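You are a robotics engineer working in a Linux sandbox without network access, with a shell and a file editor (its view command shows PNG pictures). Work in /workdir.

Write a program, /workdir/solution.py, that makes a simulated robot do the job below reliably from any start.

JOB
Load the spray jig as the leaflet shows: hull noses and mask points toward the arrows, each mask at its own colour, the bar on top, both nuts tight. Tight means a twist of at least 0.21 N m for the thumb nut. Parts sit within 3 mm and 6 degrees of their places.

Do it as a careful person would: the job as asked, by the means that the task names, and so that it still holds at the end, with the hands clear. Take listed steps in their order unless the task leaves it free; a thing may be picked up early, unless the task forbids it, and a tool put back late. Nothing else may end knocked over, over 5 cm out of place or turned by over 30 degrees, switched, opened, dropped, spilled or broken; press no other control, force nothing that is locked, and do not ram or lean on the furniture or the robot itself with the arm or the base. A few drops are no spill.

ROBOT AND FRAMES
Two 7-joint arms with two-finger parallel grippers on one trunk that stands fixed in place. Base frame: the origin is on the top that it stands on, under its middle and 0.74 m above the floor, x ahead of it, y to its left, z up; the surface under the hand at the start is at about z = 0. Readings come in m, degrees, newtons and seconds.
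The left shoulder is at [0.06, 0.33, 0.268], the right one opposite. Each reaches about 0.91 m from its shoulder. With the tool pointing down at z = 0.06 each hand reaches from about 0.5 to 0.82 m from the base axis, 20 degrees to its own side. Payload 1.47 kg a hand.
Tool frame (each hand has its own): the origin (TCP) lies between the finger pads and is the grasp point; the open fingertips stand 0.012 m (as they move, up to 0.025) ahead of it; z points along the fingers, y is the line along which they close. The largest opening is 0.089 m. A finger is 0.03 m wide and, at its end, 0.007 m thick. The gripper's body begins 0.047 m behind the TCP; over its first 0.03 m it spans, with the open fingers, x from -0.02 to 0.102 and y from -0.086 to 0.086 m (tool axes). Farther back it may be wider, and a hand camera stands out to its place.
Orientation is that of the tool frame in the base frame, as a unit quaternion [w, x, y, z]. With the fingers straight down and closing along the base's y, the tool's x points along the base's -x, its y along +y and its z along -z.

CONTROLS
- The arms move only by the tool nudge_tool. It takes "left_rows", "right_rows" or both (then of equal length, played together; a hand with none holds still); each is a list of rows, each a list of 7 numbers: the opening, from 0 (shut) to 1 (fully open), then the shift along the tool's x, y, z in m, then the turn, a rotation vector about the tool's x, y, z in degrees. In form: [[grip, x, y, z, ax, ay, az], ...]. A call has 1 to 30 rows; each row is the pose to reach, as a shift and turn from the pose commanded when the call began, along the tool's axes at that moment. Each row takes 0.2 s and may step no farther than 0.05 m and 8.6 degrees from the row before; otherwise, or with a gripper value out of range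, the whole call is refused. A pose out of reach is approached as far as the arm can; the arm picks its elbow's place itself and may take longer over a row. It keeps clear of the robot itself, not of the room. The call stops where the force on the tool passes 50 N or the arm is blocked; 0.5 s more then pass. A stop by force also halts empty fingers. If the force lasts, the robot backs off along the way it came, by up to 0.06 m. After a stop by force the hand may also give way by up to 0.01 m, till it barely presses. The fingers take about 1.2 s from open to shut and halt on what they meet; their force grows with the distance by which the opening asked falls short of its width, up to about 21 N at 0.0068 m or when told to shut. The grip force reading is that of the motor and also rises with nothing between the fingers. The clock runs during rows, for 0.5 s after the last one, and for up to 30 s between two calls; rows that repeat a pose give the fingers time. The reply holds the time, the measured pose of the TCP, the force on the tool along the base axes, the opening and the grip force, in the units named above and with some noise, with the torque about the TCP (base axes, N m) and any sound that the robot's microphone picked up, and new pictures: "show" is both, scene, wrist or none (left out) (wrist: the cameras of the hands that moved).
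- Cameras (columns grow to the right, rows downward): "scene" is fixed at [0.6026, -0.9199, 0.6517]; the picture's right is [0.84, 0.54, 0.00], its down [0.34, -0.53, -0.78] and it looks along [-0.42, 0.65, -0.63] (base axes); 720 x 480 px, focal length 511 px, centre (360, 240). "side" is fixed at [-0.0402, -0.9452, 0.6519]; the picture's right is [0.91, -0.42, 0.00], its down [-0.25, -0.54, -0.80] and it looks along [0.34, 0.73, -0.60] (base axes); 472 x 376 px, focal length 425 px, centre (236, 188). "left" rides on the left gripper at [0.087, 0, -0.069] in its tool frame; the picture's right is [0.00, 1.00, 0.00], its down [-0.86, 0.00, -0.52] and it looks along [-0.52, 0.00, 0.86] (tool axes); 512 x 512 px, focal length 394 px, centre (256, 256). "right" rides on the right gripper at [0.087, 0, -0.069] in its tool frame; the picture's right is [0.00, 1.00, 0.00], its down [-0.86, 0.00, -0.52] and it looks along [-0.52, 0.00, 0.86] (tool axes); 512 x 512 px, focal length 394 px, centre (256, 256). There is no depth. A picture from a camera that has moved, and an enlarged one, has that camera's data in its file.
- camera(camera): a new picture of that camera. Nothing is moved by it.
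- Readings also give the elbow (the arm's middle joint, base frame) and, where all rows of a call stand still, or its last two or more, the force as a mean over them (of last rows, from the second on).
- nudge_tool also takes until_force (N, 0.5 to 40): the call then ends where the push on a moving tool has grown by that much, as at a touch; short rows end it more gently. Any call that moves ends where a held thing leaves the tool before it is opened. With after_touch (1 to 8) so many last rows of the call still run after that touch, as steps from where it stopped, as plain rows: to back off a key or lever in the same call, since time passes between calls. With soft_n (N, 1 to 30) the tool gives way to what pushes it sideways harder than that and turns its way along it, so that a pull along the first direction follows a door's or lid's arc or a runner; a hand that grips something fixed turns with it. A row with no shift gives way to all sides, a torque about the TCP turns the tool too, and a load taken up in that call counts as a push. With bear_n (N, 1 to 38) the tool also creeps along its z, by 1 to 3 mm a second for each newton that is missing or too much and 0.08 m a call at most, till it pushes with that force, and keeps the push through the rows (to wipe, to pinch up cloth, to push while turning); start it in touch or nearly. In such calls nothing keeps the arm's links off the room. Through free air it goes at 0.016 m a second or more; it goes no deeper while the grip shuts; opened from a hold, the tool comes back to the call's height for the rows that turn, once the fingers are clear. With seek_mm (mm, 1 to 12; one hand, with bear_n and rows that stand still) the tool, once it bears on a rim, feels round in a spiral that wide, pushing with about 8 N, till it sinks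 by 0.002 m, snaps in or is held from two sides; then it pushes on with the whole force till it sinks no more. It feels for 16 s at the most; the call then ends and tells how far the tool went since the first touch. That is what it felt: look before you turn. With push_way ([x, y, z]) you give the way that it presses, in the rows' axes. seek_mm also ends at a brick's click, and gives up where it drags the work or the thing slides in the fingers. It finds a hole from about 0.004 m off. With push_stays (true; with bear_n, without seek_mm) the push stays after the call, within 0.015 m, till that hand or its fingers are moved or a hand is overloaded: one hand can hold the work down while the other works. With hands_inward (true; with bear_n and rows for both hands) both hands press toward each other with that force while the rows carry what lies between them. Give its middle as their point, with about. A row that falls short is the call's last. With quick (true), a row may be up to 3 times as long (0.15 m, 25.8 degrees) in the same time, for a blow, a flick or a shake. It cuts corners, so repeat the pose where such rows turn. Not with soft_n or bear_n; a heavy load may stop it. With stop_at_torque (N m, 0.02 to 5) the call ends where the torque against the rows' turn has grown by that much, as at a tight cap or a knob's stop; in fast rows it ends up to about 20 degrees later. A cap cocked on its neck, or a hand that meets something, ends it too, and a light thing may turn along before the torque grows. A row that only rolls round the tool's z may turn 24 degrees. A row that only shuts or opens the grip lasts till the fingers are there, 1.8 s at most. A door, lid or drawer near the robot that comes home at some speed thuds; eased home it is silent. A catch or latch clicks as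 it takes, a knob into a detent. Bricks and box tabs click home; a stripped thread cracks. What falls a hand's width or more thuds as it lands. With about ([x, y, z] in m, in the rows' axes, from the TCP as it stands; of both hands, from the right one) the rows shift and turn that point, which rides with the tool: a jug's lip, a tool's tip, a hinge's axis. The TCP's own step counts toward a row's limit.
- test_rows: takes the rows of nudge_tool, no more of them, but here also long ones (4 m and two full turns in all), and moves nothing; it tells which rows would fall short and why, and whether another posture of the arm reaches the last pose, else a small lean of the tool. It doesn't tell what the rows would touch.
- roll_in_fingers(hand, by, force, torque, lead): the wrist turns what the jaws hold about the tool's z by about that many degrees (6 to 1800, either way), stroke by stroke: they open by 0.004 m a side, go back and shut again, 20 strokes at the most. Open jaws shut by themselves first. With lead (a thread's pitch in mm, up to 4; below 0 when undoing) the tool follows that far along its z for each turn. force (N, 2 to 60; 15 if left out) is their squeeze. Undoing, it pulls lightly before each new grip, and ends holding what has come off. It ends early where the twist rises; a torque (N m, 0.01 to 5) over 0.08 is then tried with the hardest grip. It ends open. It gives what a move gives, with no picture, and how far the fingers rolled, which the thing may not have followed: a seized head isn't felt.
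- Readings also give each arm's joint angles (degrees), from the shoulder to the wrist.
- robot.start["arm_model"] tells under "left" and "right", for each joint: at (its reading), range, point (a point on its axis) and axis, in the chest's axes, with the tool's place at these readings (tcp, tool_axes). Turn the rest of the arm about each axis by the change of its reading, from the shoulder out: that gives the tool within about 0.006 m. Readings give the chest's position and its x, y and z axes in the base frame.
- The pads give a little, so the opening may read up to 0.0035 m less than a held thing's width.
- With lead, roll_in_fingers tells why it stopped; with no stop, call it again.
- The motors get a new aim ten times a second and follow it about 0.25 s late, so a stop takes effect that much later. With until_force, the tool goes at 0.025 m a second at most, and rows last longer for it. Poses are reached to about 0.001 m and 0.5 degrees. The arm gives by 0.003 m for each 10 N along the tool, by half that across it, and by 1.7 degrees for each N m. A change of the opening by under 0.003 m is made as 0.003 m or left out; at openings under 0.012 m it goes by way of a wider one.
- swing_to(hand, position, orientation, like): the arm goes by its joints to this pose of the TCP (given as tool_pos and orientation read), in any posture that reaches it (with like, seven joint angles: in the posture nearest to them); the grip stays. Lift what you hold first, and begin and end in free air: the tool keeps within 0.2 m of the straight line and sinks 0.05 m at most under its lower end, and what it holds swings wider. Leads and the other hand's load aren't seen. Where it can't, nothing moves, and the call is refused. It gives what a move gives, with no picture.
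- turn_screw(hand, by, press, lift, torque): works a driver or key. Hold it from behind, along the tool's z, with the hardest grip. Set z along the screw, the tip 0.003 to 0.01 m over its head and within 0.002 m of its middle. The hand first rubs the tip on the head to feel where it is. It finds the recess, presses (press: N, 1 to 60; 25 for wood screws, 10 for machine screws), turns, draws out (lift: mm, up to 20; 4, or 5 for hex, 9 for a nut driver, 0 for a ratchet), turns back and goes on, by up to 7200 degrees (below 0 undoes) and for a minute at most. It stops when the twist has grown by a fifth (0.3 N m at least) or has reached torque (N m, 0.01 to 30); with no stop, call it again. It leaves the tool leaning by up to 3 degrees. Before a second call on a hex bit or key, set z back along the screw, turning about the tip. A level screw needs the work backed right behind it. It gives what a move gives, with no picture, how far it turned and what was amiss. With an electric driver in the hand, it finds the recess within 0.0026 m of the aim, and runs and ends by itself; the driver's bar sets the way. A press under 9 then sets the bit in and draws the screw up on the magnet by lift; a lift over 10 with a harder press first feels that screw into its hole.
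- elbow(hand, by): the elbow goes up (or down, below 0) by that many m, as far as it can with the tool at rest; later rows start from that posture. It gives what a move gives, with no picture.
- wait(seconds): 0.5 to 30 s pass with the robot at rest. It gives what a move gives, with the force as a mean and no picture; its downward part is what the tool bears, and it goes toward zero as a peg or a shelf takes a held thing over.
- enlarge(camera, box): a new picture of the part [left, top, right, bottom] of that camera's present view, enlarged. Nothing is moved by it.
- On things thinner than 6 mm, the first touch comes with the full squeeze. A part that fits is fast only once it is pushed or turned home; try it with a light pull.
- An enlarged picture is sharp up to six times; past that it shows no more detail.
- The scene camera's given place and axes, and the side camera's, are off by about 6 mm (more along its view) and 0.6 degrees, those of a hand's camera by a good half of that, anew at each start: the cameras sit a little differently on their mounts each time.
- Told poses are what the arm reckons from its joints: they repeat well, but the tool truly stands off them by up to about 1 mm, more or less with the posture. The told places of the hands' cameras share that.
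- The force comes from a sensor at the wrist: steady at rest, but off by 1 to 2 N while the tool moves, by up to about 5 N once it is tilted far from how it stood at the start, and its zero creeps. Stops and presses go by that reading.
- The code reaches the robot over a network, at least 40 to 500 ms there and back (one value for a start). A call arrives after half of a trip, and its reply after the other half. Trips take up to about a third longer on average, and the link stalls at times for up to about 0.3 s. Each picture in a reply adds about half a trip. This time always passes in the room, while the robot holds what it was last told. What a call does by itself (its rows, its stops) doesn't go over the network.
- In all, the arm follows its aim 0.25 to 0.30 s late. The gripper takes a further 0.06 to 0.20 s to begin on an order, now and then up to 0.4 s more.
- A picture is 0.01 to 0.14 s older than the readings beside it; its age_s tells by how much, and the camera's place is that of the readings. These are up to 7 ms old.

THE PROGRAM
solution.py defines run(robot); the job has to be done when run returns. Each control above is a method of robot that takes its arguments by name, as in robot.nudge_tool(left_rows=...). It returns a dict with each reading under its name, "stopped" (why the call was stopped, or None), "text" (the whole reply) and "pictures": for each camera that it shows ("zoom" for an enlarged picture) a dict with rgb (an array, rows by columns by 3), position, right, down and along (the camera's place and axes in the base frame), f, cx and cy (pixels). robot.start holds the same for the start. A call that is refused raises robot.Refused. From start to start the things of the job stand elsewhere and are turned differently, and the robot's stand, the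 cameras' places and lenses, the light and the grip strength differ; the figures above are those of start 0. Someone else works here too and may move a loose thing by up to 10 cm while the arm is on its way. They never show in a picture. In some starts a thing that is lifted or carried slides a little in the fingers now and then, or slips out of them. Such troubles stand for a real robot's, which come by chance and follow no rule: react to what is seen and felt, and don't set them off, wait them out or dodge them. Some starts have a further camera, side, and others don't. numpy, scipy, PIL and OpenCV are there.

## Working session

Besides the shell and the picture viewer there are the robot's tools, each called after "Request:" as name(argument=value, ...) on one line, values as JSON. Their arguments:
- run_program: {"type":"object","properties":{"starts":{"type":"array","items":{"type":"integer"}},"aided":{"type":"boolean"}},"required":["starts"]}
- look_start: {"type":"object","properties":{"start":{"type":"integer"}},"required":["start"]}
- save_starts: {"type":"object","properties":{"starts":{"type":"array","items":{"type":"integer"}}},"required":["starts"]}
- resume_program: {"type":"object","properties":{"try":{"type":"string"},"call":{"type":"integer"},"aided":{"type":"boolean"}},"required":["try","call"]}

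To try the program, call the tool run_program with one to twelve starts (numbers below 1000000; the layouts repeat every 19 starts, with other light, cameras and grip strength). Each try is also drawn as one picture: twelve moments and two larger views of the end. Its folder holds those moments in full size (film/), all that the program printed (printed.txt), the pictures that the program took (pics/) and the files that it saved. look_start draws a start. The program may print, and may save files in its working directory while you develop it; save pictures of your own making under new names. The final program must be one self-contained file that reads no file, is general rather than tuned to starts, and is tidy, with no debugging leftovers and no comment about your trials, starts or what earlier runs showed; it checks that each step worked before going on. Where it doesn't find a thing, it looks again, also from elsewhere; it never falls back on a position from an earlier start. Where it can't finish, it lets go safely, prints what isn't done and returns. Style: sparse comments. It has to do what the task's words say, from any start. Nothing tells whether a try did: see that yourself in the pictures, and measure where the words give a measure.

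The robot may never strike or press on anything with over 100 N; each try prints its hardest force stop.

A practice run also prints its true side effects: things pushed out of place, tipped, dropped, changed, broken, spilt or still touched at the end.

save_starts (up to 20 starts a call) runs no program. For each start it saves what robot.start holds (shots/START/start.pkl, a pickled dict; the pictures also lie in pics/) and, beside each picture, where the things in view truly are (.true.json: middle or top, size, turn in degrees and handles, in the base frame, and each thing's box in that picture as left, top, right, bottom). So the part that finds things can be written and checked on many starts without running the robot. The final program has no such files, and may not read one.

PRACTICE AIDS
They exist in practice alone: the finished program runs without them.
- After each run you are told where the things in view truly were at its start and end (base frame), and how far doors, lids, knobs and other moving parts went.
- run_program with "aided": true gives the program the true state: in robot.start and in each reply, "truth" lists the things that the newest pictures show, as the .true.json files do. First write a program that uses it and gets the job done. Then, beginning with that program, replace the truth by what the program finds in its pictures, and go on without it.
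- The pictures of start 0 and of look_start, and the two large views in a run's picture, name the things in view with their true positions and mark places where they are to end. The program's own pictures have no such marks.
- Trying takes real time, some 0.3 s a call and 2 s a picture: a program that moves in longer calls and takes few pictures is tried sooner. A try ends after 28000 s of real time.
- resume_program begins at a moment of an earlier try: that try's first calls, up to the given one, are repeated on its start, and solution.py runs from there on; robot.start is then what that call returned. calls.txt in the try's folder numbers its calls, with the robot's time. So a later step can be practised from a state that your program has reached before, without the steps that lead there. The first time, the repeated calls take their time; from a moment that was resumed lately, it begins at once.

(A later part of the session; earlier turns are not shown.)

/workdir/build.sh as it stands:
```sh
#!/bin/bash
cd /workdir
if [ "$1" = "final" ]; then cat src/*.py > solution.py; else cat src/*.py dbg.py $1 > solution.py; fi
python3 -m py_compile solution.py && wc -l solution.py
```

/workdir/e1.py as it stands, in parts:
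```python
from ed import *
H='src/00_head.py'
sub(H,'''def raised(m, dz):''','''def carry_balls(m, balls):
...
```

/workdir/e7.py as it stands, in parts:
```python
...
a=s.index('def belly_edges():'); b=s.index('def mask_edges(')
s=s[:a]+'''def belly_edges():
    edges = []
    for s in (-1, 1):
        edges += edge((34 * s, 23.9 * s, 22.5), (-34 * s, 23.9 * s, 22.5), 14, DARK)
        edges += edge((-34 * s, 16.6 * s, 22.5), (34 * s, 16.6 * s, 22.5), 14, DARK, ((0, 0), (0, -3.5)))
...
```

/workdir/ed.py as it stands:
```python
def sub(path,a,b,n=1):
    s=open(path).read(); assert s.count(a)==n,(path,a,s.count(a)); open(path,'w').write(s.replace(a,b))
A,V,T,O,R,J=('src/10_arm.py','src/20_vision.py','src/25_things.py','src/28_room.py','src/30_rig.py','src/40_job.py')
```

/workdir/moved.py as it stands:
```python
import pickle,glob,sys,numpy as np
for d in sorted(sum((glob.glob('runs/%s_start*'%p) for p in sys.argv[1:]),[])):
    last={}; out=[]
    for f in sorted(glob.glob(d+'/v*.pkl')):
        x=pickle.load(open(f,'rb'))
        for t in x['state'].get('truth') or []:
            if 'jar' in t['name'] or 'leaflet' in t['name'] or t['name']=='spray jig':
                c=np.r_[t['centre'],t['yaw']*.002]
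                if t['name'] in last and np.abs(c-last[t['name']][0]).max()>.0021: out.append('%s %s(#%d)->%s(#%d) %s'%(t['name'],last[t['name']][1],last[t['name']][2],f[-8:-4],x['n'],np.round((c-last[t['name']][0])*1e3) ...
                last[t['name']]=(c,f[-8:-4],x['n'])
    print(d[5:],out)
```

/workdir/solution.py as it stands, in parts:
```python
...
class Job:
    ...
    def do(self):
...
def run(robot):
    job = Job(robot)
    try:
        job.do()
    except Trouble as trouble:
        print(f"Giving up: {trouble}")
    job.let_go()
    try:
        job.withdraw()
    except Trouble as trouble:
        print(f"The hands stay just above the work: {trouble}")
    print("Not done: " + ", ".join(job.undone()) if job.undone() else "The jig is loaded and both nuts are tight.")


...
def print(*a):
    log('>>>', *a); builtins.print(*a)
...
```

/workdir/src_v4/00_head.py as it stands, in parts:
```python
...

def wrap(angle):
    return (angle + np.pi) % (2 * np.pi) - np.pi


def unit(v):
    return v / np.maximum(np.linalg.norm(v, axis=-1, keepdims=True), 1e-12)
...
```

Request:
run_program(starts=[117,105,99,77,120,121,122,123,124,125,126,127], aided=true)

```text
start 117: the program ran to its end; ended at 921 s after 408 calls; force stops 0; side effects: none; picture: runs/051_start117/film.png
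truly, at the start (base frame, m): spray jig middle [0.262, 0.13, 0.041], turned -90.0 degrees; plain sand casting middle [0.261, 0.406, 0.011], turned -145.0 degrees; green spray mask middle [0.406, -0.323, 0.015], turned 51.0 degrees; plain sand casting middle [0.112, 0.479, 0.011], turned 28.0 degrees; brown spray mask middle [0.196, -0.111, 0.015], turned -82.0 degrees; plain sand casting middle [0.396, 0.508, 0.011], turned -14.0 degrees; white spray mask middle [0.307, -0.2, 0.015], turned 91.0 degrees; clamp bar middle [0.391, 0.13, 0.006], turned -90.0 degrees; thumb nut middle [0.385, 0.417, 0.008], turned 173.0 degrees; thumb nut middle [0.413, -0.083, 0.008], turned -18.0 degrees; spray jig leaflet middle [0.524, 0.189, 0.133], turned -88.0 degrees; green paint jar middle [0.606, -0.19, 0.036], turned -102.0 degrees; brown paint jar middle [0.618, -0.265, 0.036], turned -88.0 degrees; white paint jar middle [0.606, -0.34, 0.036], turned -74.0 degrees
truly, at the end (base frame, m): spray jig middle [0.262, 0.13, 0.041], turned -90.0 degrees; plain sand casting middle [0.271, 0.13, 0.025], turned -90.0 degrees; green spray mask middle [0.267, 0.219, 0.042], turned -91.0 degrees; plain sand casting middle [0.271, 0.219, 0.025], turned -90.0 degrees; brown spray mask middle [0.267, 0.13, 0.042], turned -90.0 degrees; plain sand casting middle [0.271, 0.04, 0.025], turned -90.0 degrees; white spray mask middle [0.267, 0.04, 0.042], turned -90.0 degrees; clamp bar middle [0.267, 0.131, 0.063], turned -90.0 degrees; thumb nut middle [0.267, -0.018, 0.076], turned 63.0 degrees; thumb nut middle [0.267, 0.278, 0.076], turned -32.0 degrees
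load: stopped in row 4 (left hand): the held thing left the tool; the commanded pose is now the measured one
The jig is loaded and both nuts are tight.

start 105: the program ran to its end; ended at 897 s after 369 calls; force stops 0; side effects: none; picture: runs/051_start105/film.png
truly, at the start (base frame, m): spray jig middle [0.312, 0.03, 0.041], turned -90.0 degrees; plain sand casting middle [0.352, 0.24, 0.011], turned 95.0 degrees; green spray mask middle [0.456, -0.343, 0.015], turned 129.0 degrees; plain sand casting middle [0.316, 0.338, 0.011], turned -139.0 degrees; brown spray mask middle [0.25, -0.197, 0.015], turned -102.0 degrees; plain sand casting middle [0.529, 0.376, 0.011], turned 111.0 degrees; white spray mask middle [0.299, -0.323, 0.015], turned 112.0 degrees; clamp bar middle [0.433, -0.033, 0.006], turned -94.0 degrees; thumb nut middle [0.465, 0.203, 0.008], turned 53.0 degrees; thumb nut middle [0.509, -0.229, 0.008], turned 105.0 degrees; spray jig leaflet middle [0.615, 0.03, 0.133], turned -90.0 degrees; green paint jar middle [0.656, -0.29, 0.036], turned -102.0 degrees; brown paint jar middle [0.668, -0.365, 0.036], turned -88.0 degrees
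truly, at the end (base frame, m): spray jig middle [0.311, 0.03, 0.041], turned -90.0 degrees; plain sand casting middle [0.321, 0.12, 0.025], turned -90.0 degrees; green spray mask middle [0.316, 0.12, 0.042], turned -90.0 degrees; plain sand casting middle [0.321, 0.03, 0.025], turned -90.0 degrees; brown spray mask middle [0.316, 0.03, 0.042], turned -90.0 degrees; plain sand casting middle [0.321, -0.06, 0.025], turned -90.0 degrees; white spray mask middle [0.316, -0.06, 0.042], turned -90.0 degrees; clamp bar middle [0.317, 0.03, 0.063], turned -90.0 degrees; thumb nut middle [0.317, 0.178, 0.076], turned 39.0 degrees; thumb nut middle [0.316, -0.118, 0.076], turned 91.0 degrees
The jig is loaded and both nuts are tight.

start 99: the program ran to its end; ended at 1065 s after 394 calls; force stops 0; side effects: none; picture: runs/051_start99/film.png
truly, at the start (base frame, m): spray jig middle [0.312, 0.18, 0.041], turned -90.0 degrees; plain sand casting middle [0.302, 0.429, 0.011], turned -79.0 degrees; green spray mask middle [0.175, -0.251, 0.015], turned 41.0 degrees; plain sand casting middle [0.306, 0.515, 0.011], turned -103.0 degrees; brown spray mask middle [0.192, -0.056, 0.015], turned -82.0 degrees; plain sand casting middle [0.261, 0.667, 0.011], turned 10.0 degrees; white spray mask middle [0.331, -0.154, 0.015], turned 92.0 degrees; clamp bar middle [0.44, 0.129, 0.006], turned -92.0 degrees; thumb nut middle [0.447, 0.397, 0.008], turned -105.0 degrees; thumb nut middle [0.29, -0.051, 0.008], turned -164.0 degrees; spray jig leaflet middle [0.594, 0.166, 0.133], turned -88.0 degrees; green paint jar middle [0.656, -0.14, 0.036], turned -102.0 degrees; brown paint jar middle [0.668, -0.215, 0.036], turned -88.0 degrees; white paint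 jar middle [0.656, -0.29, 0.036], turned -74.0 degrees
truly, at the end (base frame, m): spray jig middle [0.312, 0.18, 0.041], turned -90.0 degrees; plain sand casting middle [0.322, 0.18, 0.025], turned -90.0 degrees; green spray mask middle [0.318, 0.27, 0.042], turned -90.0 degrees; plain sand casting middle [0.322, 0.27, 0.025], turned -90.0 degrees; brown spray mask middle [0.318, 0.18, 0.042], turned -90.0 degrees; plain sand casting middle [0.321, 0.089, 0.025], turned -90.0 degrees; white spray mask middle [0.317, 0.089, 0.042], turned -90.0 degrees; clamp bar middle [0.317, 0.179, 0.063], turned -90.0 degrees; thumb nut middle [0.317, 0.328, 0.076], turned -119.0 degrees; thumb nut middle [0.317, 0.032, 0.076], turned -178.0 degrees
The jig is loaded and both nuts are tight.

start 77: the program ran to its end; ended at 959 s after 391 calls; force stops 0; side effects: none; picture: runs/051_start77/film.png
truly, at the start (base frame, m): spray jig middle [0.312, 0.08, 0.041], turned -90.0 degrees; plain sand casting middle [0.514, 0.414, 0.011], turned 90.0 degrees; green spray mask middle [0.242, -0.318, 0.015], turned -30.0 degrees; plain sand casting middle [0.241, 0.362, 0.011], turned -49.0 degrees; brown spray mask middle [0.257, -0.179, 0.015], turned 2.0 degrees; plain sand casting middle [0.423, 0.557, 0.011], turned 86.0 degrees; white spray mask middle [0.352, -0.253, 0.015], turned 12.0 degrees; clamp bar middle [0.446, 0.08, 0.006], turned -92.0 degrees; thumb nut middle [0.379, 0.348, 0.008], turned -71.0 degrees; thumb nut middle [0.373, -0.143, 0.008], turned 57.0 degrees; spray jig leaflet middle [0.615, 0.08, 0.133], turned -90.0 degrees; green paint jar middle [0.656, -0.24, 0.036], turned -102.0 degrees; brown paint jar middle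 [0.668, -0.315, 0.036], turned -88.0 degrees; white paint jar middle [0.656, -0.39, 0.036], turned -74.0 degrees
truly, at the end (base frame, m): spray jig middle [0.312, 0.08, 0.041], turned -90.0 degrees; plain sand casting middle [0.321, -0.01, 0.025], turned -90.0 degrees; green spray mask middle [0.318, 0.17, 0.042], turned -90.0 degrees; plain sand casting middle [0.322, 0.17, 0.025], turned -90.0 degrees; brown spray mask middle [0.317, 0.079, 0.042], turned -90.0 degrees; plain sand casting middle [0.32, 0.08, 0.025], turned -90.0 degrees; white spray mask middle [0.317, -0.01, 0.042], turned -90.0 degrees; clamp bar middle [0.318, 0.08, 0.063], turned -90.0 degrees; thumb nut middle [0.317, 0.228, 0.076], turned -88.0 degrees; thumb nut middle [0.317, -0.068, 0.076], turned 36.0 degrees
The jig is loaded and both nuts are tight.

start 120: the program ran to its end; ended at 929 s after 393 calls; force stops 0; side effects: none; picture: runs/051_start120/film.png
truly, at the start (base frame, m): spray jig middle [0.312, 0.18, 0.041], turned -90.0 degrees; plain sand casting middle [0.174, 0.469, 0.011], turned 87.0 degrees; green spray mask middle [0.38, -0.284, 0.015], turned 174.0 degrees; plain sand casting middle [0.402, 0.545, 0.011], turned -142.0 degrees; brown spray mask middle [0.177, -0.068, 0.015], turned -140.0 degrees; plain sand casting middle [0.574, 0.436, 0.011], turned 124.0 degrees; white spray mask middle [0.326, -0.151, 0.015], turned 116.0 degrees; clamp bar middle [0.446, 0.149, 0.006], turned -95.0 degrees; thumb nut middle [0.392, 0.437, 0.008], turned 179.0 degrees; thumb nut middle [0.362, -0.056, 0.008], turned -22.0 degrees; spray jig leaflet middle [0.616, 0.142, 0.133], turned -89.0 degrees; green paint jar middle [0.656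, -0.14, 0.036], turned -102.0 degrees; brown paint jar middle [0.668, -0.215, 0.036], turned -88.0 degrees; white paint jar middle [0.656, -0.29, 0.036], turned -74.0 degrees
truly, at the end (base frame, m): spray jig middle [0.312, 0.18, 0.041], turned -90.0 degrees; plain sand casting middle [0.322, 0.18, 0.025], turned -90.0 degrees; green spray mask middle [0.317, 0.271, 0.042], turned -90.0 degrees; plain sand casting middle [0.321, 0.09, 0.025], turned -90.0 degrees; brown spray mask middle [0.318, 0.18, 0.042], turned -90.0 degrees; plain sand casting middle [0.321, 0.27, 0.025], turned -90.0 degrees; white spray mask middle [0.317, 0.09, 0.042], turned -90.0 degrees; clamp bar middle [0.317, 0.179, 0.063], turned -90.0 degrees; thumb nut middle [0.317, 0.032, 0.076], turned 73.0 degrees; thumb nut middle [0.317, 0.328, 0.076], turned 56.0 degrees
The jig is loaded and both nuts are tight.

start 121: the program ran to its end; ended at 953 s after 376 calls; force stops 0; side effects: none; picture: runs/051_start121/film.png
truly, at the start (base frame, m): spray jig middle [0.312, 0.18, 0.041], turned -90.0 degrees; plain sand casting middle [0.294, 0.403, 0.011], turned -100.0 degrees; green spray mask middle [0.168, -0.206, 0.015], turned -59.0 degrees; plain sand casting middle [0.234, 0.516, 0.011], turned -153.0 degrees; brown spray mask middle [0.354, -0.053, 0.015], turned -98.0 degrees; plain sand casting middle [0.28, 0.644, 0.011], turned 71.0 degrees; white spray mask middle [0.178, -0.07, 0.015], turned 122.0 degrees; clamp bar middle [0.425, 0.173, 0.006], turned -90.0 degrees; thumb nut middle [0.402, 0.438, 0.008], turned 27.0 degrees; thumb nut middle [0.502, -0.104, 0.008], turned -64.0 degrees; green paint jar middle [0.656, -0.14, 0.036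], turned -102.0 degrees; spray jig leaflet middle [0.581, 0.198, 0.133], turned -95.0 degrees; brown paint jar middle [0.668, -0.215, 0.036], turned -88.0 degrees
truly, at the end (base frame, m): spray jig middle [0.311, 0.18, 0.041], turned -90.0 degrees; plain sand casting middle [0.321, 0.18, 0.025], turned -90.0 degrees; green spray mask middle [0.317, 0.27, 0.042], turned -90.0 degrees; plain sand casting middle [0.32, 0.27, 0.025], turned -91.0 degrees; brown spray mask middle [0.316, 0.18, 0.042], turned -90.0 degrees; plain sand casting middle [0.32, 0.09, 0.025], turned -90.0 degrees; white spray mask middle [0.316, 0.089, 0.042], turned -90.0 degrees; clamp bar middle [0.316, 0.18, 0.063], turned -90.0 degrees; thumb nut middle [0.316, 0.032, 0.076], turned -78.0 degrees; thumb nut middle [0.316, 0.328, 0.076], turned -80.0 degrees
The jig is loaded and both nuts are tight.

start 122: the program ran to its end; ended at 980 s after 397 calls; force stops 0; side effects: none; picture: runs/051_start122/film.png
truly, at the start (base frame, m): spray jig middle [0.262, 0.03, 0.041], turned -90.0 degrees; plain sand casting middle [0.427, 0.451, 0.011], turned 103.0 degrees; green spray mask middle [0.276, -0.38, 0.015], turned -82.0 degrees; plain sand casting middle [0.281, 0.28, 0.011], turned -92.0 degrees; brown spray mask middle [0.281, -0.192, 0.015], turned -78.0 degrees; plain sand casting middle [0.22, 0.528, 0.011], turned 114.0 degrees; white spray mask middle [0.266, -0.288, 0.015], turned 89.0 degrees; clamp bar middle [0.378, 0.06, 0.006], turned -88.0 degrees; thumb nut middle [0.383, 0.261, 0.008], turned -106.0 degrees; thumb nut middle [0.398, -0.161, 0.008], turned 12.0 degrees; spray jig leaflet middle [0.565, 0.03, 0.133], turned -90.0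 degrees; green paint jar middle [0.606, -0.29, 0.036], turned -102.0 degrees; brown paint jar middle [0.618, -0.365, 0.036], turned -88.0 degrees; white paint jar middle [0.606, -0.44, 0.036], turned -74.0 degrees
truly, at the end (base frame, m): spray jig middle [0.262, 0.03, 0.041], turned -90.0 degrees; plain sand casting middle [0.272, -0.06, 0.025], turned -90.0 degrees; green spray mask middle [0.267, 0.121, 0.042], turned -90.0 degrees; plain sand casting middle [0.271, 0.03, 0.025], turned -90.0 degrees; brown spray mask middle [0.268, 0.029, 0.042], turned -90.0 degrees; plain sand casting middle [0.271, 0.12, 0.025], turned -90.0 degrees; white spray mask middle [0.267, -0.06, 0.042], turned -90.0 degrees; clamp bar middle [0.267, 0.031, 0.063], turned -90.0 degrees; thumb nut middle [0.266, 0.178, 0.076], turned -119.0 degrees; thumb nut middle [0.267, -0.118, 0.076], turned -1.0 degrees
The jig is loaded and both nuts are tight.

start 123: the program ran to its end; ended at 1143 s after 469 calls; force stops 0; side effects: none; picture: runs/051_start123/film.png
truly, at the start (base frame, m): spray jig middle [0.212, -0.02, 0.041], turned -90.0 degrees; plain sand casting middle [0.06, 0.168, 0.011], turned -71.0 degrees; green spray mask middle [0.151, -0.488, 0.015], turned -169.0 degrees; plain sand casting middle [0.188, 0.277, 0.011], turned -11.0 degrees; brown spray mask middle [0.18, -0.237, 0.015], turned -87.0 degrees; plain sand casting middle [0.215, 0.472, 0.011], turned -18.0 degrees; white spray mask middle [0.22, -0.375, 0.015], turned -89.0 degrees; clamp bar middle [0.333, -0.037, 0.006], turned -92.0 degrees; thumb nut middle [0.406, 0.294, 0.008], turned 173.0 degrees; thumb nut middle [0.278, -0.306, 0.008], turned -120.0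 degrees; spray jig leaflet middle [0.478, 0.02, 0.133], turned -89.0 degrees; white paint jar middle [0.556, -0.49, 0.036], turned -74.0 degrees; brown paint jar middle [0.568, -0.415, 0.036], turned -88.0 degrees; green paint jar middle [0.556, -0.34, 0.036], turned -102.0 degrees
truly, at the end (base frame, m): spray jig middle [0.212, -0.02, 0.041], turned -90.0 degrees; plain sand casting middle [0.221, -0.11, 0.025], turned -90.0 degrees; green spray mask middle [0.217, 0.07, 0.042], turned -90.0 degrees; plain sand casting middle [0.22, 0.07, 0.025], turned -89.0 degrees; brown spray mask middle [0.217, -0.021, 0.042], turned -90.0 degrees; plain sand casting middle [0.221, -0.02, 0.025], turned -90.0 degrees; white spray mask middle [0.217, -0.11, 0.042], turned -90.0 degrees; clamp bar middle [0.217, -0.02, 0.063], turned -90.0 degrees; thumb nut middle [0.217, 0.128, 0.076], turned 155.0 degrees; thumb nut middle [0.217, -0.168, 0.076], turned -135.0 degrees
load: the hull isn't where it was
load: stopped in row 5 (right hand): the held thing left the tool; the commanded pose is now the measured one
The jig is loaded and both nuts are tight.

start 124: the program ran to its end; ended at 900 s after 367 calls; force stops 0; side effects: none; picture: runs/051_start124/film.png
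truly, at the start (base frame, m): spray jig middle [0.312, 0.03, 0.041], turned -90.0 degrees; plain sand casting middle [0.352, 0.24, 0.011], turned 95.0 degrees; green spray mask middle [0.456, -0.343, 0.015], turned 129.0 degrees; plain sand casting middle [0.316, 0.338, 0.011], turned -139.0 degrees; brown spray mask middle [0.25, -0.197, 0.015], turned -102.0 degrees; plain sand casting middle [0.529, 0.376, 0.011], turned 111.0 degrees; white spray mask middle [0.299, -0.323, 0.015], turned 112.0 degrees; clamp bar middle [0.433, -0.033, 0.006], turned -94.0 degrees; thumb nut middle [0.465, 0.203, 0.008], turned 53.0 degrees; thumb nut middle [0.509, -0.229, 0.008], turned 105.0 degrees; spray jig leaflet middle [0.615, 0.03, 0.133], turned -90.0 degrees; green paint jar middle [0.656, -0.29, 0.036], turned -102.0 degrees; brown paint jar middle [0.668, -0.365, 0.036], turned -88.0 degrees; white paint jar middle [0.656, -0.44, 0.036], turned -74.0 degrees
truly, at the end (base frame, m): spray jig middle [0.312, 0.03, 0.041], turned -90.0 degrees; plain sand casting middle [0.322, 0.12, 0.025], turned -90.0 degrees; green spray mask middle [0.318, 0.12, 0.042], turned -90.0 degrees; plain sand casting middle [0.321, 0.03, 0.025], turned -90.0 degrees; brown spray mask middle [0.317, 0.029, 0.042], turned -91.0 degrees; plain sand casting middle [0.321, -0.06, 0.025], turned -90.0 degrees; white spray mask middle [0.317, -0.06, 0.042], turned -90.0 degrees; clamp bar middle [0.316, 0.03, 0.063], turned -90.0 degrees; thumb nut middle [0.317, 0.178, 0.076], turned 38.0 degrees; thumb nut middle [0.317, -0.118, 0.076], turned 91.0 degrees
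The jig is loaded and both nuts are tight.

start 125: the program ran to its end; ended at 952 s after 396 calls; force stops 0; side effects: none; picture: runs/051_start125/film.png
truly, at the start (base frame, m): spray jig middle [0.284, 0.174, 0.041], turned -94.0 degrees; plain sand casting middle [0.46, 0.542, 0.011], turned -121.0 degrees; green spray mask middle [0.309, -0.285, 0.015], turned -132.0 degrees; plain sand casting middle [0.312, 0.435, 0.011], turned -121.0 degrees; brown spray mask middle [0.286, -0.056, 0.015], turned -80.0 degrees; plain sand casting middle [0.172, 0.441, 0.011], turned -53.0 degrees; white spray mask middle [0.352, -0.156, 0.015], turned 71.0 degrees; clamp bar middle [0.487, 0.159, 0.006], turned -90.0 degrees; thumb nut middle [0.435, 0.441, 0.008], turned -55.0 degrees; thumb nut middle [0.424, -0.031, 0.008], turned -123.0 degrees; spray jig leaflet middle [0.622, 0.187, 0.133], turned -90.0 degrees; green paint jar middle [0.656, -0.14, 0.036], turned -102.0 degrees; brown paint jar middle [0.668, -0.215, 0.036], turned -88.0 degrees
truly, at the end (base frame, m): spray jig middle [0.284, 0.174, 0.041], turned -94.0 degrees; plain sand casting middle [0.288, 0.083, 0.025], turned -94.0 degrees; green spray mask middle [0.295, 0.264, 0.042], turned -94.0 degrees; plain sand casting middle [0.292, 0.173, 0.025], turned -94.0 degrees; brown spray mask middle [0.289, 0.173, 0.042], turned -94.0 degrees; plain sand casting middle [0.299, 0.263, 0.025], turned -94.0 degrees; white spray mask middle [0.284, 0.084, 0.042], turned -94.0 degrees; clamp bar middle [0.29, 0.174, 0.063], turned -94.0 degrees; thumb nut middle [0.279, 0.026, 0.076], turned -164.0 degrees; thumb nut middle [0.298, 0.321, 0.076], turned -50.0 degrees
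fasten: the grip on the nut is wrong
fasten: the nut lies otherwise than planned for
The jig is loaded and both nuts are tight.

start 126: the program ran to its end; ended at 1117 s after 415 calls; force stops 0; side effects: none; picture: runs/051_start126/film.png
truly, at the start (base frame, m): spray jig middle [0.312, 0.18, 0.041], turned -90.0 degrees; plain sand casting middle [0.219, 0.428, 0.011], turned -11.0 degrees; green spray mask middle [0.459, -0.307, 0.015], turned 130.0 degrees; plain sand casting middle [0.483, 0.531, 0.011], turned -51.0 degrees; brown spray mask middle [0.255, -0.051, 0.015], turned 87.0 degrees; plain sand casting middle [0.336, 0.555, 0.011], turned -90.0 degrees; white spray mask middle [0.365, -0.169, 0.015], turned 91.0 degrees; clamp bar middle [0.441, 0.18, 0.006], turned -90.0 degrees; thumb nut middle [0.336, 0.441, 0.008], turned -161.0 degrees; thumb nut middle [0.575, -0.058, 0.008], turned -115.0 degrees; spray jig leaflet middle [0.591, 0.211, 0.133], turned -83.0 degrees; green paint jar middle [0.656, -0.14, 0.036], turned -102.0 degrees; brown paint jar middle [0.668, -0.215, 0.036], turned -88.0 degrees; white paint jar middle [0.656, -0.29, 0.036], turned -74.0 degrees
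truly, at the end (base frame, m): spray jig middle [0.312, 0.18, 0.041], turned -90.0 degrees; plain sand casting middle [0.321, 0.18, 0.025], turned -90.0 degrees; green spray mask middle [0.317, 0.271, 0.042], turned -90.0 degrees; plain sand casting middle [0.321, 0.27, 0.025], turned -90.0 degrees; brown spray mask middle [0.317, 0.18, 0.042], turned -90.0 degrees; plain sand casting middle [0.319, 0.09, 0.025], turned -90.0 degrees; white spray mask middle [0.316, 0.09, 0.042], turned -90.0 degrees; clamp bar middle [0.316, 0.18, 0.063], turned -90.0 degrees; thumb nut middle [0.317, 0.328, 0.076], turned -175.0 degrees; thumb nut middle [0.316, 0.032, 0.076], turned -122.0 degrees
load: stopped in row 5 (left hand): the held thing left the tool; the commanded pose is now the measured one
The jig is loaded and both nuts are tight.

start 127: the program ran to its end; ended at 958 s after 392 calls; force stops 0; side effects: none; picture: runs/051_start127/film.png
truly, at the start (base frame, m): spray jig middle [0.235, 0.068, 0.041], turned -99.0 degrees; plain sand casting middle [0.296, 0.321, 0.011], turned -87.0 degrees; green spray mask middle [0.293, -0.367, 0.015], turned 48.0 degrees; plain sand casting middle [0.299, 0.422, 0.011], turned 84.0 degrees; brown spray mask middle [0.351, -0.161, 0.015], turned -88.0 degrees; plain sand casting middle [0.374, 0.52, 0.011], turned -56.0 degrees; white spray mask middle [0.202, -0.235, 0.015], turned 91.0 degrees; clamp bar middle [0.396, 0.16, 0.006], turned 91.0 degrees; thumb nut middle [0.397, 0.374, 0.008], turned 47.0 degrees; thumb nut middle [0.395, -0.232, 0.008], turned -53.0 degrees; spray jig leaflet middle [0.59, 0.097, 0.133], turned -99.0 degrees; green paint jar middle [0.656, -0.24,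 0.036], turned -102.0 degrees; brown paint jar middle [0.668, -0.315, 0.036], turned -88.0 degrees; white paint jar middle [0.656, -0.39, 0.036], turned -74.0 degrees
truly, at the end (base frame, m): spray jig middle [0.235, 0.069, 0.041], turned -99.0 degrees; plain sand casting middle [0.243, 0.068, 0.025], turned -99.0 degrees; green spray mask middle [0.253, 0.157, 0.042], turned -99.0 degrees; plain sand casting middle [0.258, 0.156, 0.025], turned -99.0 degrees; brown spray mask middle [0.239, 0.068, 0.042], turned -99.0 degrees; plain sand casting middle [0.23, -0.022, 0.025], turned -99.0 degrees; white spray mask middle [0.227, -0.021, 0.042], turned -99.0 degrees; clamp bar middle [0.24, 0.067, 0.063], turned 81.0 degrees; thumb nut middle [0.262, 0.214, 0.076], turned 25.0 degrees; thumb nut middle [0.217, -0.078, 0.076], turned 14.0 degrees
fasten: the nut has been moved
The jig is loaded and both nuts are tight.
```

```bash
cd /workdir; export OMP_NUM_THREADS=1 OPENBLAS_NUM_THREADS=1; cat tight.py | head -30; python3 tight.py 051; python3 moved.py 051 | tail -15; grep -n 'check_seat' runs/051_start126/log.txt | cut -c1-200; grep -n -B8 -A10 'grip on the nut is wrong' runs/051_start125/log.txt | cut -c1-200
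```

```text
import glob,re,sys,numpy as np
for d in sorted(sum((glob.glob('runs/%s_start*'%p) for p in sys.argv[1:]),[])):
    try: L=open(d+'/log.txt').read()
    except: continue
    L=L.split('>>> The jig is loaded')[0]
    out=[]
    for sec in L.split('tighten nut')[1:]:
        y=[float(re.findall(r'[-\d.]+',m)[-1]) for m in re.findall(r'see_nut nut.*err.*',sec)[:2]]
        rolls=re.findall(r'fingers rolled: (\S+) \| strokes: (\d+)( \| stopped)?',sec)
        if len(y)==2: out.append('%5.1f (%s)'%((y[1]-y[0]+180)%360-180,' '.join('%d%s'%(float(a),'!' if c else '') for a,b,c in rolls[4:])))
    print(d[5:],'  '.join(out))
051_start105  14.1 (10! 120)   14.9 (26! 120)
051_start117  16.1 (10! 120)   13.9 (10! 17!)
051_start120  16.1 (27! 120)   16.0 (10! 120)
051_start121   6.9 (1!)   14.9 (1! 120)
051_start122  13.4 (10! 1!)   14.1 (26! 1!)
051_start123  15.0 (10! 120)   14.8 (1! 120)
051_start124  10.1 (47! 120)   13.8 (20! 120)
051_start125  16.1 (10! 120)   14.1 (1! 1!)
051_start126  13.0 (1! 9!)   14.0 (20! 120)
051_start127  12.9 (10! 20!)   14.9 (10! 120)
051_start77  17.1 (69! 120)   15.0 (20! 120)
051_start99  15.0 (10! 120)   14.0 (10! 120)
051_start105 []
051_start117 []
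051_start120 []
051_start121 []
051_start122 []
051_start123 []
051_start124 []
051_start125 []
051_start126 []
051_start127 []
051_start77 []
051_start99 []
30:      v026 check_seat hull 0.93/2 moved [-0.4 -0.4  0.1] [ 0.  -0.2 -0.1] err [0.3 0.3 0.1] [ 0.  -0.2  0.1]
46:      v032 check_seat hull 0.90/2 moved [0.9 0.2 0.8] [-0.1 -0.6  0.3] err [ 0.6 -0.1  0.7] [-0.1 -0.6  0.5]
62:      v038 check_seat hull 0.94/2 moved [ 0.2  0.1 -0.4] [-0.  -0.3 -0.1] err [ 0.9 -0.3 -0. ] [-0.  -0.3  0. ]
78:      v044 check_seat brown mask 0.96/2 moved [ 0.1 -0.2 -0.2] [-0.3  0.1  0.1] err [-0.7 -1.  -0.7] [-0.3  0.1  0.2]
94:      v050 check_seat white mask 0.99/2 moved [-0.1 -0.3 -0.2] [ 0.1 -0.2  0.3] err [ 0.1 -0.8 -0.6] [ 0.1 -0.2  0.4]
110:      v056 check_seat green mask 0.88/2 moved [-0.5 -0.8  0.2] [-0.  -0.  -0.1] err [-0.2 -0.3 -0.5] [-0. -0. -0.]
126:      v062 check_seat bar 0.89/2 moved [ 0.4  0.3 -0.8] [ 0.  -0.   0.2] err [ 0.3 -1.  -0.7] [  -0.    -0.  -179.6]
144:      v067 check_seat nut 0.00/0 moved [0. 0. 0.] [0. 0. 0.] err [-0.6  0.5  0.6] [  -0.    -0.  -108.1]
182:      v074 check_seat nut 0.00/0 moved [0. 0. 0.] [0. 0. 0.] err [-0.5 -1.6  0.5] [  -0.    -0.  -161.9]
148-      v063 see_jig jig 0.96/1 moved [-0.3 -0.1 -0. ] [0.  0.  0.1] err [ 0.2 -0.1  0.2] [0.  0.  0.5]
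149-      v063 see_nut nut 0.96/2 moved [ 0.2  0.7 -6.9] [0.  0.  0.1] err [-0.5 -0.8 -0.3] [  0.    0.  160.5]
150-#313 t=676 load  
151-#313 t=676 plan nut 
152-   #313 plan -> left 5.0 grip [ 0.   0.  27.1] yaw -120 goal 2 (1.4s)
153-#313 t=676 take nut 
154-      v064 see_loose nut 0.97/8 moved [-1.4  0.2  0. ] [-0.  0.  0.] err [0.5 0.1 0. ] [   0.    0. -147.]
155-   #320 feel -> 0.6 mm (0.0s)
156:>>> fasten: the grip on the nut is wrong
157-#324 t=694 load  
158-#324 t=694 plan nut 
159-   #324 plan -> left 5.8 grip [ 0.   0.  27.1] yaw -60 goal 2 (1.3s)
160-#324 t=694 take nut 
161-      v066 see_loose nut 1.00/8 moved [-71.3 -41.5  -0.1] [ 0.  -0.1 -0. ] err [ 0.1 -0.7  0. ] [  -0.    0. -148.]
162->>> fasten: the nut lies otherwise than planned for
163-#326 t=698 load  
164-#326 t=698 plan nut 
165-   #326 plan -> left 4.7 grip [ 0.   0.  27.1] yaw -60 goal 3 (1.5s)
166-#326 t=698 take nut 
```

```bash
cd /workdir; grep -n 'tighten nut' -A26 runs/051_start121/log.txt | cut -c1-210; grep -n 'tighten nut' -A24 runs/051_start124/log.txt | head -28 | cut -c1-210; cat x_undo.py | head -60
```

```text
136:#274 t=463 tighten nut 
137-      v062 see_jig jig 0.80/1 moved [ 0.1 -0.5 -0.1] [ 0.   0.  -0.1] err [-0.  -0.1  0.4] [ 0.   0.  -0.1]
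138-      v062 see_nut nut 0.97/2 moved [-0.7 -0.6 -1. ] [ 0.   0.  -0.1] err [ 0.3 -0.5 -0.5] [ 0.   0.  70.9]
139-   #279 feel -> -0.5 mm (0.0s)
140-   #285 t=518 roll_in_fingers: fingers rolled: 540.0 | strokes: 5
141-   #285 roll -> left [ 25.  -2.  25. 143.   1.  39. -42.] right [  0. -25.  -0.  75.  -0. 100.   0.] (0.0s)
142-   #292 t=567 roll_in_fingers: fingers rolled: 540.0 | strokes: 5
143-   #292 roll -> left [ 26.  -2.  24. 143.   1.  39. -41.] right [  0. -25.  -0.  75.  -0. 100.   0.] (0.0s)
144-   #299 t=616 roll_in_fingers: fingers rolled: 540.0 | strokes: 5
145-   #299 roll -> left [ 26.  -2.  23. 143.   1.  39. -42.] right [  0. -25.  -0.  75.  -0. 100.   0.] (0.0s)
146-   #302 t=667 roll_in_fingers: fingers rolled: 499.0 | strokes: 6 | stopped: the twist at the wrist rose to the torque asked for
147-   #302 roll -> left [ 26.  -2.  23. 143.   1.  38. -46.] right [  0. -25.  -0.  75.  -0. 100.   0.] (0.0s)
148-   #305 t=683 roll_in_fingers: fingers rolled: 1.0 | strokes: 2 | stopped: the twist at the wrist rose to the torque asked for
149-   #305 roll -> left [ 26.  -2.  23. 144.   1.  38. -48.] right [  0. -25.  -0.  75.  -0. 100.   0.] (0.0s)
150-      v063 see_jig jig 0.76/1 moved [-0.2  0.2  0.1] [ 0.   0.  -0.1] err [ 0.  -0.2  0.5] [ 0.   0.  -0.2]
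151-      v063 see_nut nut 0.94/2 moved [ 0.3 -0.3 -6.5] [ 0.   0.  -0.1] err [ 0.6 -0.2  0. ] [ 0.   0.  77.8]
152-#307 t=686 load  
153-#307 t=686 plan nut 
154-   #307 plan -> left 5.4 grip [ 0.   0.  27.1] yaw -120 goal 2 (1.1s)
155-#307 t=686 take nut 
156-      v064 see_loose nut 0.97/8 moved [-1.1 -1.5  0. ] [-0.  0. -0.] err [ 0.  -0.1  0. ] [ -0.  -0. 154.]
157-   #313 feel -> -0.4 mm (0.0s)
158-      v066 see_held nut 1.00/1 moved [0.2 0.  0.4] [-0.4  0.4 -0. ] err [0.7 0.2 0.4] [ -0.4  -0.3 154. ]
159-#319 t=704 convey left nut 
160-#321 t=710 insert left nut 
161-      v067 see_held nut 1.00/1 moved [ 0.1  0.1 -0.2] [-0.3  0.2 -0. ] err [-0.2  0.7  0.3] [  0.3  -0.5 153.8]
162-      v067 see_jig jig 0.81/1 moved [-0.3  0.5 -0. ] [ 0.   0.  -0.1] err [-0.2  0.4  0.5] [ 0.   0.  -0.3]
--
168:#332 t=724 tighten nut 
169-      v069 see_jig jig 0.83/1 moved [-0.4 -0.9 -0. ] [0.  0.  0.1] err [-0.1 -0.1  0.5] [ 0.   0.  -0.1]
170-      v069 see_nut nut 0.94/2 moved [-0.4  0.9 -0.6] [0.  0.  0.1] err [-0.1 -0.1 -0.2] [  0.    0.  154.9]
171-   #338 feel -> 0.1 mm (0.0s)
172-   #342 t=770 roll_in_fingers: fingers rolled: 540.0 | strokes: 4
173-   #342 roll -> left [  36.  -39.  -40.  167.  -32.   50. -156.] right [  0. -25.  -0.  75.  -0. 100.   0.] (0.0s)
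174-   #346 t=810 roll_in_fingers: fingers rolled: 540.0 | strokes: 4
175-   #346 roll -> left [  33.  -38.  -38.  168.  -31.   48. -157.] right [  0. -25.  -0.  75.  -0. 100.   0.] (0.0s)
176-   #354 t=856 roll_in_fingers: fingers rolled: 540.0 | strokes: 4
177-   #354 roll -> left [  32.  -37.  -37.  168.  -30.   47. -158.] right [  0. -25.  -0.  75.  -0. 100.   0.] (0.0s)
178-   #362 t=901 roll_in_fingers: fingers rolled: 540.0 | strokes: 4
179-   #362 roll -> left [  31.  -37.  -37.  169.  -30.   46. -158.] right [  0. -25.  -0.  75.  -0. 100.   0.] (0.0s)
180-   #369 t=925 roll_in_fingers: fingers rolled: 1.0 | strokes: 2 | stopped: the twist at the wrist rose to the torque asked for
181-   #369 roll -> left [  1. -31.  -1. 169.  -0.  42.  -6.] right [  0. -25.  -0.  75.  -0. 100.   0.] (0.0s)
182-   #372 t=946 roll_in_fingers: fingers rolled: 120.0 | strokes: 3
183-   #372 roll -> left [  22.  -33.  -25.  169.  -20.   43. -109.] right [  0. -25.  -0.  75.  -0. 100.   0.] (0.0s)
184-      v070 see_jig jig 0.90/1 moved [ 0.   0.6 -0. ] [ 0.   0.  -0.1] err [0.2 0.4 0.4] [ 0.   0.  -0.2]
185-      v070 see_nut nut 0.94/2 moved [ 0.1 -0.2 -6.9] [ 0.   0.  -0.1] err [-0.2  0.2 -0.1] [  0.    0.  169.8]
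186->>> The jig is loaded and both nuts are tight.
136:#265 t=417 tighten nut 
137-      v062 see_jig jig 0.77/1 moved [-0.6  0.4  0. ] [ 0.   0.  -0.1] err [-0.5 -0.3  0.1] [ 0.   0.  -0.2]
138-      v062 see_nut nut 0.96/2 moved [ 0.3 -0.2  0.2] [ 0.   0.  -0.1] err [0.1 0.7 0.3] [ 0.   0.  41.8]
139-   #270 feel -> -0.3 mm (0.0s)
140-   #275 t=471 roll_in_fingers: fingers rolled: 540.0 | strokes: 5
141-   #275 roll -> left [ -0. -25.   0.  75.   0. 100.  -0.] right [ 45.  28.  21. 102. -13.  51.  27.] (0.0s)
142-   #279 t=516 roll_in_fingers: fingers rolled: 540.0 | strokes: 5
143-   #279 roll -> left [ -0. -25.   0.  75.   0. 100.  -0.] right [ 45.  29.  21. 101. -12.  53.  26.] (0.0s)
144-   #286 t=564 roll_in_fingers: fingers rolled: 540.0 | strokes: 5
145-   #286 roll -> left [ -0. -25.   0.  75.   0. 100.  -0.] right [ 46.  29.  20. 102. -13.  52.  27.] (0.0s)
146-   #293 t=613 roll_in_fingers: fingers rolled: 540.0 | strokes: 5
147-   #293 roll -> left [ -0. -25.   0.  75.   0. 100.  -0.] right [ 46.  29.  20. 102. -13.  51.  26.] (0.0s)
148-   #296 t=630 roll_in_fingers: fingers rolled: 47.0 | strokes: 2 | stopped: the twist at the wrist rose to the torque asked for
149-   #296 roll -> left [ -0. -25.   0.  75.   0. 100.  -0.] right [ 44.  30.  22. 102. -13.  52.  20.] (0.0s)
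150-   #303 t=646 roll_in_fingers: fingers rolled: 120.0 | strokes: 2
151-   #303 roll -> left [ -0. -25.   0.  75.   0. 100.  -0.] right [ 64.  28.  -1. 103.   0.  50. 138.] (0.0s)
152-      v063 see_jig jig 0.80/1 moved [-0.3  0.  -0. ] [0.  0.  0.1] err [-0.3 -0.4  0.1] [ 0.   0.  -0.1]
153-      v063 see_nut nut 0.97/2 moved [-0.2  0.  -7.7] [0.  0.  0.1] err [-0.2  0.5 -0.4] [ 0.   0.  51.9]
154-#305 t=649 load  
155-#305 t=649 plan nut 
156-   #305 plan -> right 3.2 grip [ 0.   0.  27.1] yaw -120 goal 2 (0.7s)
157-#305 t=649 take nut 
158-      v064 see_loose nut 0.99/8 moved [-0.4  0.3  0. ] [-0.  0. -0.] err [-0.3  0.4  0. ] [ -0.   0. -15.]
159-   #311 feel -> -0.1 mm (0.0s)
160-      v066 see_held nut 0.96/1 moved [-0.   0.   0.1] [-0.3  0.2  0. ] err [-0.6 -0.6 -0.2] [ -0.1  -0.1 -15. ]
--
170:#328 t=680 tighten nut 
171-      v069 see_jig jig 0.74/1 moved [ 0.1 -0.4  0.1] [0.  0.  0.1] err [-0.1 -0.1 -0.1] [0. 0. 0.]


_run = run
_Job = Job.__init__
def _init(self, robot):
    _Job(self, robot); DBG['job'] = self
Job.__init__ = _init
def run(robot):
    _run(robot)
    job = DBG['job']; rig = job.rig; job.tried = []
    def yaws(): return [t['yaw'] for t in DBG['truth'] if 'nut' in t['name'] and np.linalg.norm(np.array(t['centre'][:2]) - nut.pose[:2, 3]) < .02]
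    for nut in job.tight:
        try:
            plan = job.rolling_stand(nut); hand = plan.hand
            rig.park(other_hand(hand)); rig.rise(hand); rig.jaws(hand, BY_RIM.release); rig.travel(hand, plan.over)
            job.see_nut(hand, nut); a = yaws()
            hold = flat(*nut.pose[:2, 3], z=BAR_TOP) @ plan.grip
            rig.glide(hand, raised(hold, .02)); rig.feel(hand, hold, 5); rig.settle(hand, hold, .4 * MM)
            r = rig.call('roll_in_fingers', hand=hand, by=-40, torque=0.23, force=30)
            rig.aim[hand], rig.grip[hand] = rig.tool(hand), rig.width(hand) / FULL_OPENING
            rig.glide(hand, raised(rig.tool(hand), .07)); job.look(hand)
            print('UNDO', r.get('fingers rolled'), (r['stopped'] or '')[-25:], a, yaws())
        except Trouble as t: print('UNDO trouble', t)
    job.withdraw()
```

```bash
cd /workdir; sed -n 118,138p runs/051_start121/log.txt | cut -c1-210; echo; sed -n 118,138p runs/051_start124/log.txt | cut -c1-210; python3 tight.py 024 028 040 042 049 | awk '{print}' | head -70
```

```text
   #243 plan -> left 3.3 grip [ 0.   0.  27.1] yaw -60 goal 5 (1.8s)
#243 t=405 take nut 
      v057 see_loose nut 1.00/8 moved [0.6 0.7 0. ] [-0. -0. -0.] err [-0.4 -0.2  0. ] [-0. -0. 63.]
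   #253 feel -> -0.4 mm (0.0s)
      v059 see_held nut 0.98/1 moved [ 0.1  0.2 -0.3] [-0.5 -0.2 -0. ] err [-0.2 -0.3 -0.4] [-0.3 -0.4 63.2]
#258 t=429 convey left nut 
#259 t=431 insert left nut 
      v060 see_held nut 1.00/1 moved [-0.  0. -0.] [0.1 0.1 0. ] err [-0.4  0.1 -1. ] [-0.1  0.2 63. ]
      v060 see_jig jig 0.86/1 moved [ 0.4 -0.2 -0. ] [0.  0.  0.1] err [ 0.3 -0.2  0.5] [0. 0. 0.]
      v060 see_stud jig 0.96/1 moved [ 0.6  0.6 -0. ] [0. 0. 0.] err [0.9 0.4 0.5] [0. 0. 0.]
      v061 see_held nut 1.00/1 moved [ 0. -0.  0.] [-0.1  0.   0. ] err [-0.2  0.5 -0.1] [-0.   0.1 63.5]
   #269 t=444 nudge_tool: stopped in row 9 (left hand): touch
   #269 feel -> 7.3 mm (0.0s)
   #271 t=446 nudge_tool: stopped in row 5 (left hand): touch
   #271 feel -> 8.4 mm (0.0s)
   #273 t=461 nudge_tool: the left tool went since the first touch: [0.0, 0.0, -0.0019] | stopped in row 3 (left hand): it sank and bears again, or is held from two sides; the commanded pose is now the measured
   #273 seek -> 6.8 mm (0.0s)
      v061 check_seat nut 0.00/0 moved [0. 0. 0.] [0. 0. 0.] err [-0.1  0.4  0.5] [ 0.  0. 71.]
#274 t=463 tighten nut 
      v062 see_jig jig 0.80/1 moved [ 0.1 -0.5 -0.1] [ 0.   0.  -0.1] err [-0.  -0.1  0.4] [ 0.   0.  -0.1]
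      v062 see_nut nut 0.97/2 moved [-0.7 -0.6 -1. ] [ 0.   0.  -0.1] err [ 0.3 -0.5 -0.5] [ 0.   0.  70.9]

#235 t=375 load  
#235 t=375 plan nut 
   #235 plan -> right 3.7 grip [ 0.   0.  27.1] yaw 120 goal 2 (1.9s)
#235 t=375 take nut 
      v057 see_loose nut 1.00/8 moved [ 0.3 -0.1  0. ] [0. 0. 0.] err [0.7 0.4 0. ] [ 0.  0. 37.]
   #246 feel -> -0.1 mm (0.0s)
      v059 see_held nut 0.96/1 moved [ 0.1 -0.   0.4] [-0.1 -0.1 -0. ] err [ 0.9 -0.2 -0.8] [-0.2 -0.1 37. ]
#251 t=399 convey right nut 
#252 t=400 insert right nut 
      v060 see_held nut 0.97/1 moved [-0.   0.   0.1] [-0. -0.  0.] err [ 0.5 -0.1  0.2] [ 0.2 -0.1 37.5]
      v060 see_jig jig 0.87/1 moved [ 0.2 -0.1 -0.3] [ 0.   0.  -0.1] err [-0.2 -0.5  0.1] [ 0.   0.  -0.1]
      v060 see_stud jig 0.96/1 moved [ 0.3 -0.1 -0. ] [0. 0. 0.] err [ 0.1 -0.7  0.1] [ 0.   0.  -0.1]
      v061 see_held nut 0.98/1 moved [-0.   0.1  0.1] [ 0. -0. -0.] err [ 0.3 -0.2  0.1] [ 0.3 -0.1 37.5]
   #262 t=412 nudge_tool: stopped in row 8 (right hand): touch
   #262 feel -> 8.3 mm (0.0s)
   #264 t=415 nudge_tool: stopped in row 7 (right hand): touch
   #264 feel -> 4.7 mm (0.0s)
      v061 check_seat nut 0.00/0 moved [0. 0. 0.] [0. 0. 0.] err [-0.3  0.6  0.1] [ 0.   0.  41.9]
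#265 t=417 tighten nut 
      v062 see_jig jig 0.77/1 moved [-0.6  0.4  0. ] [ 0.   0.  -0.1] err [-0.5 -0.3  0.1] [ 0.   0.  -0.2]
      v062 see_nut nut 0.96/2 moved [ 0.3 -0.2  0.2] [ 0.   0.  -0.1] err [0.1 0.7 0.3] [ 0.   0.  41.8]
024_start57  13.9 (1!)   12.0 (26!)
024_start58  13.0 (342!)   11.1 (1!)
024_start60  14.0 (122!)   14.0 (10!)
024_start61  14.0 (212!)   15.0 (10!)
024_start68  14.0 (10!)   15.0 (116!)
024_start69  13.0 (1!)   14.0 (1!)
024_start70  13.0 (10!)   14.0 (10!)
024_start71  13.0 (10!)   10.9 (123!)
024_start72  12.9 (11!)   12.0 (1!)
024_start73  16.0 (9!)   12.1 (10!)
024_start74  13.1 (1!)
024_start75  13.1 (27!)   12.0 (20!)
028_start78  12.9 (31!)   14.0 (31!)
028_start81  17.9 (68!)   15.1 (16!)
028_start82  12.0 (20!)   11.9 (9!)
028_start83  13.0 (1!)   14.0 (149!)
028_start85   0.0 (1!)   17.0 (67!)
028_start86  12.0 (10!)   13.1 (9!)
028_start90  11.9 (10!)   12.0 (1!)
028_start93  16.0 (10!)   12.0 (20!)
040_start104  14.9 (21! 120)   14.1 (1! 120)
040_start76  17.1 (180! 120)   17.0 (10! 120)
040_start77 
040_start79  13.7 (1! 120)   14.0 (10! 120)
040_start80  14.0 (10! 17!)   15.1 (10! 120)
040_start84  13.0 (10! 120)   14.1 (10! 120)
040_start87  14.1 (343! 120)   13.0 (1! 120)
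040_start88  13.0 (1! 120)   14.2 (219! 120)
040_start89  15.0 (10! 16!)   16.1 (9! 10!)
040_start91  15.1 (11! 17!)   13.1 (10! 47!)
040_start92  15.0 (10! 120)   15.9 (31! 120)
040_start94  15.0 (27! 1!)   12.1 (53! 21!)
042_start100  16.0 (164! 120)   15.2 (30! 120)
042_start101  13.9 (21! 120)   23.9 (540 0! 120)
042_start102  13.1 (1! 120)    5.1 (1!)
042_start103  13.8 (10! 47!)   14.9 (26! 120)
042_start105  14.0 (10! 120)
042_start106  15.1 (10! 1!)   14.9 (1! 120)
042_start107  12.9 (10! 120)   14.9 (10! 120)
042_start95  17.0 (9! 120)   14.0 (10! 17!)
042_start96  15.1 (1! 120)   13.0 (10! 17!)
042_start97  13.1 (30! 120)   13.2 (30! 120)
042_start98  17.0 (362! 120)   13.9 (1! 120)
042_start99 
049_start108  15.0 (10! 120)   16.0 (10! 10!)
049_start109  13.9 (10! 120)   13.1 (10! 10!)
049_start110  15.0 (10! 120)   13.9 (10! 120)
049_start111  15.1 (11! 120)   15.0 (10! 120)
049_start112  27.8 (20! 120)   14.1 (10! 120)
049_start113  13.2 (1! 120)   12.8 (10! 120)
049_start114  15.1 (1! 10!)   13.9 (10! 120)
049_start115  11.9 (1! 120)   12.0 (10! 120)
049_start116  14.2 (20! 120)   14.8 (27! 1!)
049_start117  16.0 (10! 10!)
049_start118  15.0 (27! 120)   15.0 (10! 120)
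049_start119  16.1 (61! 120)   16.0 (23! 120)
```

```bash
cd /workdir; ./build.sh final; awk 'length>120{print FILENAME": "FNR": "length}' solution.py; python3 -m pyflakes solution.py 2>&1 | head; python3 - <<'E'
import ast,re,collections
s=open('solution.py').read(); t=ast.parse(s)
words=collections.Counter(re.findall(r'[A-Za-z_]\w*',s))
defs=set()
for n in ast.walk(t):
    if isinstance(n,(ast.FunctionDef,ast.ClassDef)): defs.add(n.name)
    if isinstance(n,ast.Name) and isinstance(n.ctx,ast.Store): defs.add(n.id)
    if isinstance(n,ast.Attribute) and isinstance(n.ctx,ast.Store): defs.add(n.attr)
    if isinstance(n,ast.arg): defs.add(n.arg)
print('once:',[d for d in defs if words[d]<2])
for f in ast.walk(t):
    if isinstance(f,ast.FunctionDef):
        st={n.id for n in ast.walk(f) if isinstance(n,ast.Name) and isinstance(n.ctx,ast.Store)}|{a.arg for a in f.args.args}
        ld={n.id for n in ast.walk(f) if isinstance(n,ast.Name) and isinstance(n.ctx,ast.Load)}
        u=st-ld-{'_','self'}
        if u: print(f.name,u)
E
grep -n '#' solution.py | grep -v -- '-----' ; grep -n -i 'truth\|debug\|open(\|pickle\|start [0-9]' solution.py
```

```text
1889 solution.py
python3.13: No module named pyflakes
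once: ['wrap']
survey {'attempt'}
114:# Outline of the left arm in mm, link by link, as radius and polyline; the right arm mirrors it.
394:# Ranges of log red/green, log blue/green and log brightness, each relative to the table top.
662:# Steps in colour from outside an edge to inside it; CHANGE stands for any step.
890:# Grips are tool frames in the part's frame, each with a cost; trials are the aims tried in turn, in mm.
1074:        # The commanded pose isn't told, so it is tracked and drawn toward the measured one.
1729:            # A nut catches in the thread at once; it is checked when it is tightened.
1866:            # A last pull, at which the fingers slip round the nut.
```

```bash
cd /workdir; python3 - <<'E'
from ed import *
sub('src/00_head.py','''def wrap(angle):
    return (angle + np.pi) % (2 * np.pi) - np.pi


''','')
sub(J,'''        job.do()
    except Trouble as trouble:
        print(f"Giving up: {trouble}")
''','''        job.do()
    except (Trouble, ValueError) as trouble:
        print(f"Giving up: {trouble}")
''')
open('lib.py','a').write('def wrap(angle): return (angle + np.pi) % (2 * np.pi) - np.pi\n')
E
grep -n 'wrap(' dbg.py src/*.py; python3 -c "import numpy as np; print(np.linalg.LinAlgError.__mro__)"; ./build.sh final; md5sum solution.py; tail -16 solution.py
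```

```text
(<class 'numpy.linalg.LinAlgError'>, <class 'ValueError'>, <class 'Exception'>, <class 'BaseException'>, <class 'object'>)
1885 solution.py
0663ce153a6ea6a0380c69e8b712d70c  solution.py
            raise Trouble("the nut's twist stayed too low")
        self.tight.append(nut)


def run(robot):
    job = Job(robot)
    try:
        job.do()
    except (Trouble, ValueError) as trouble:
        print(f"Giving up: {trouble}")
    job.let_go()
    try:
        job.withdraw()
    except Trouble as trouble:
        print(f"The hands stay just above the work: {trouble}")
    print("Not done: " + ", ".join(job.undone()) if job.undone() else "The jig is loaded and both nuts are tight.")
```

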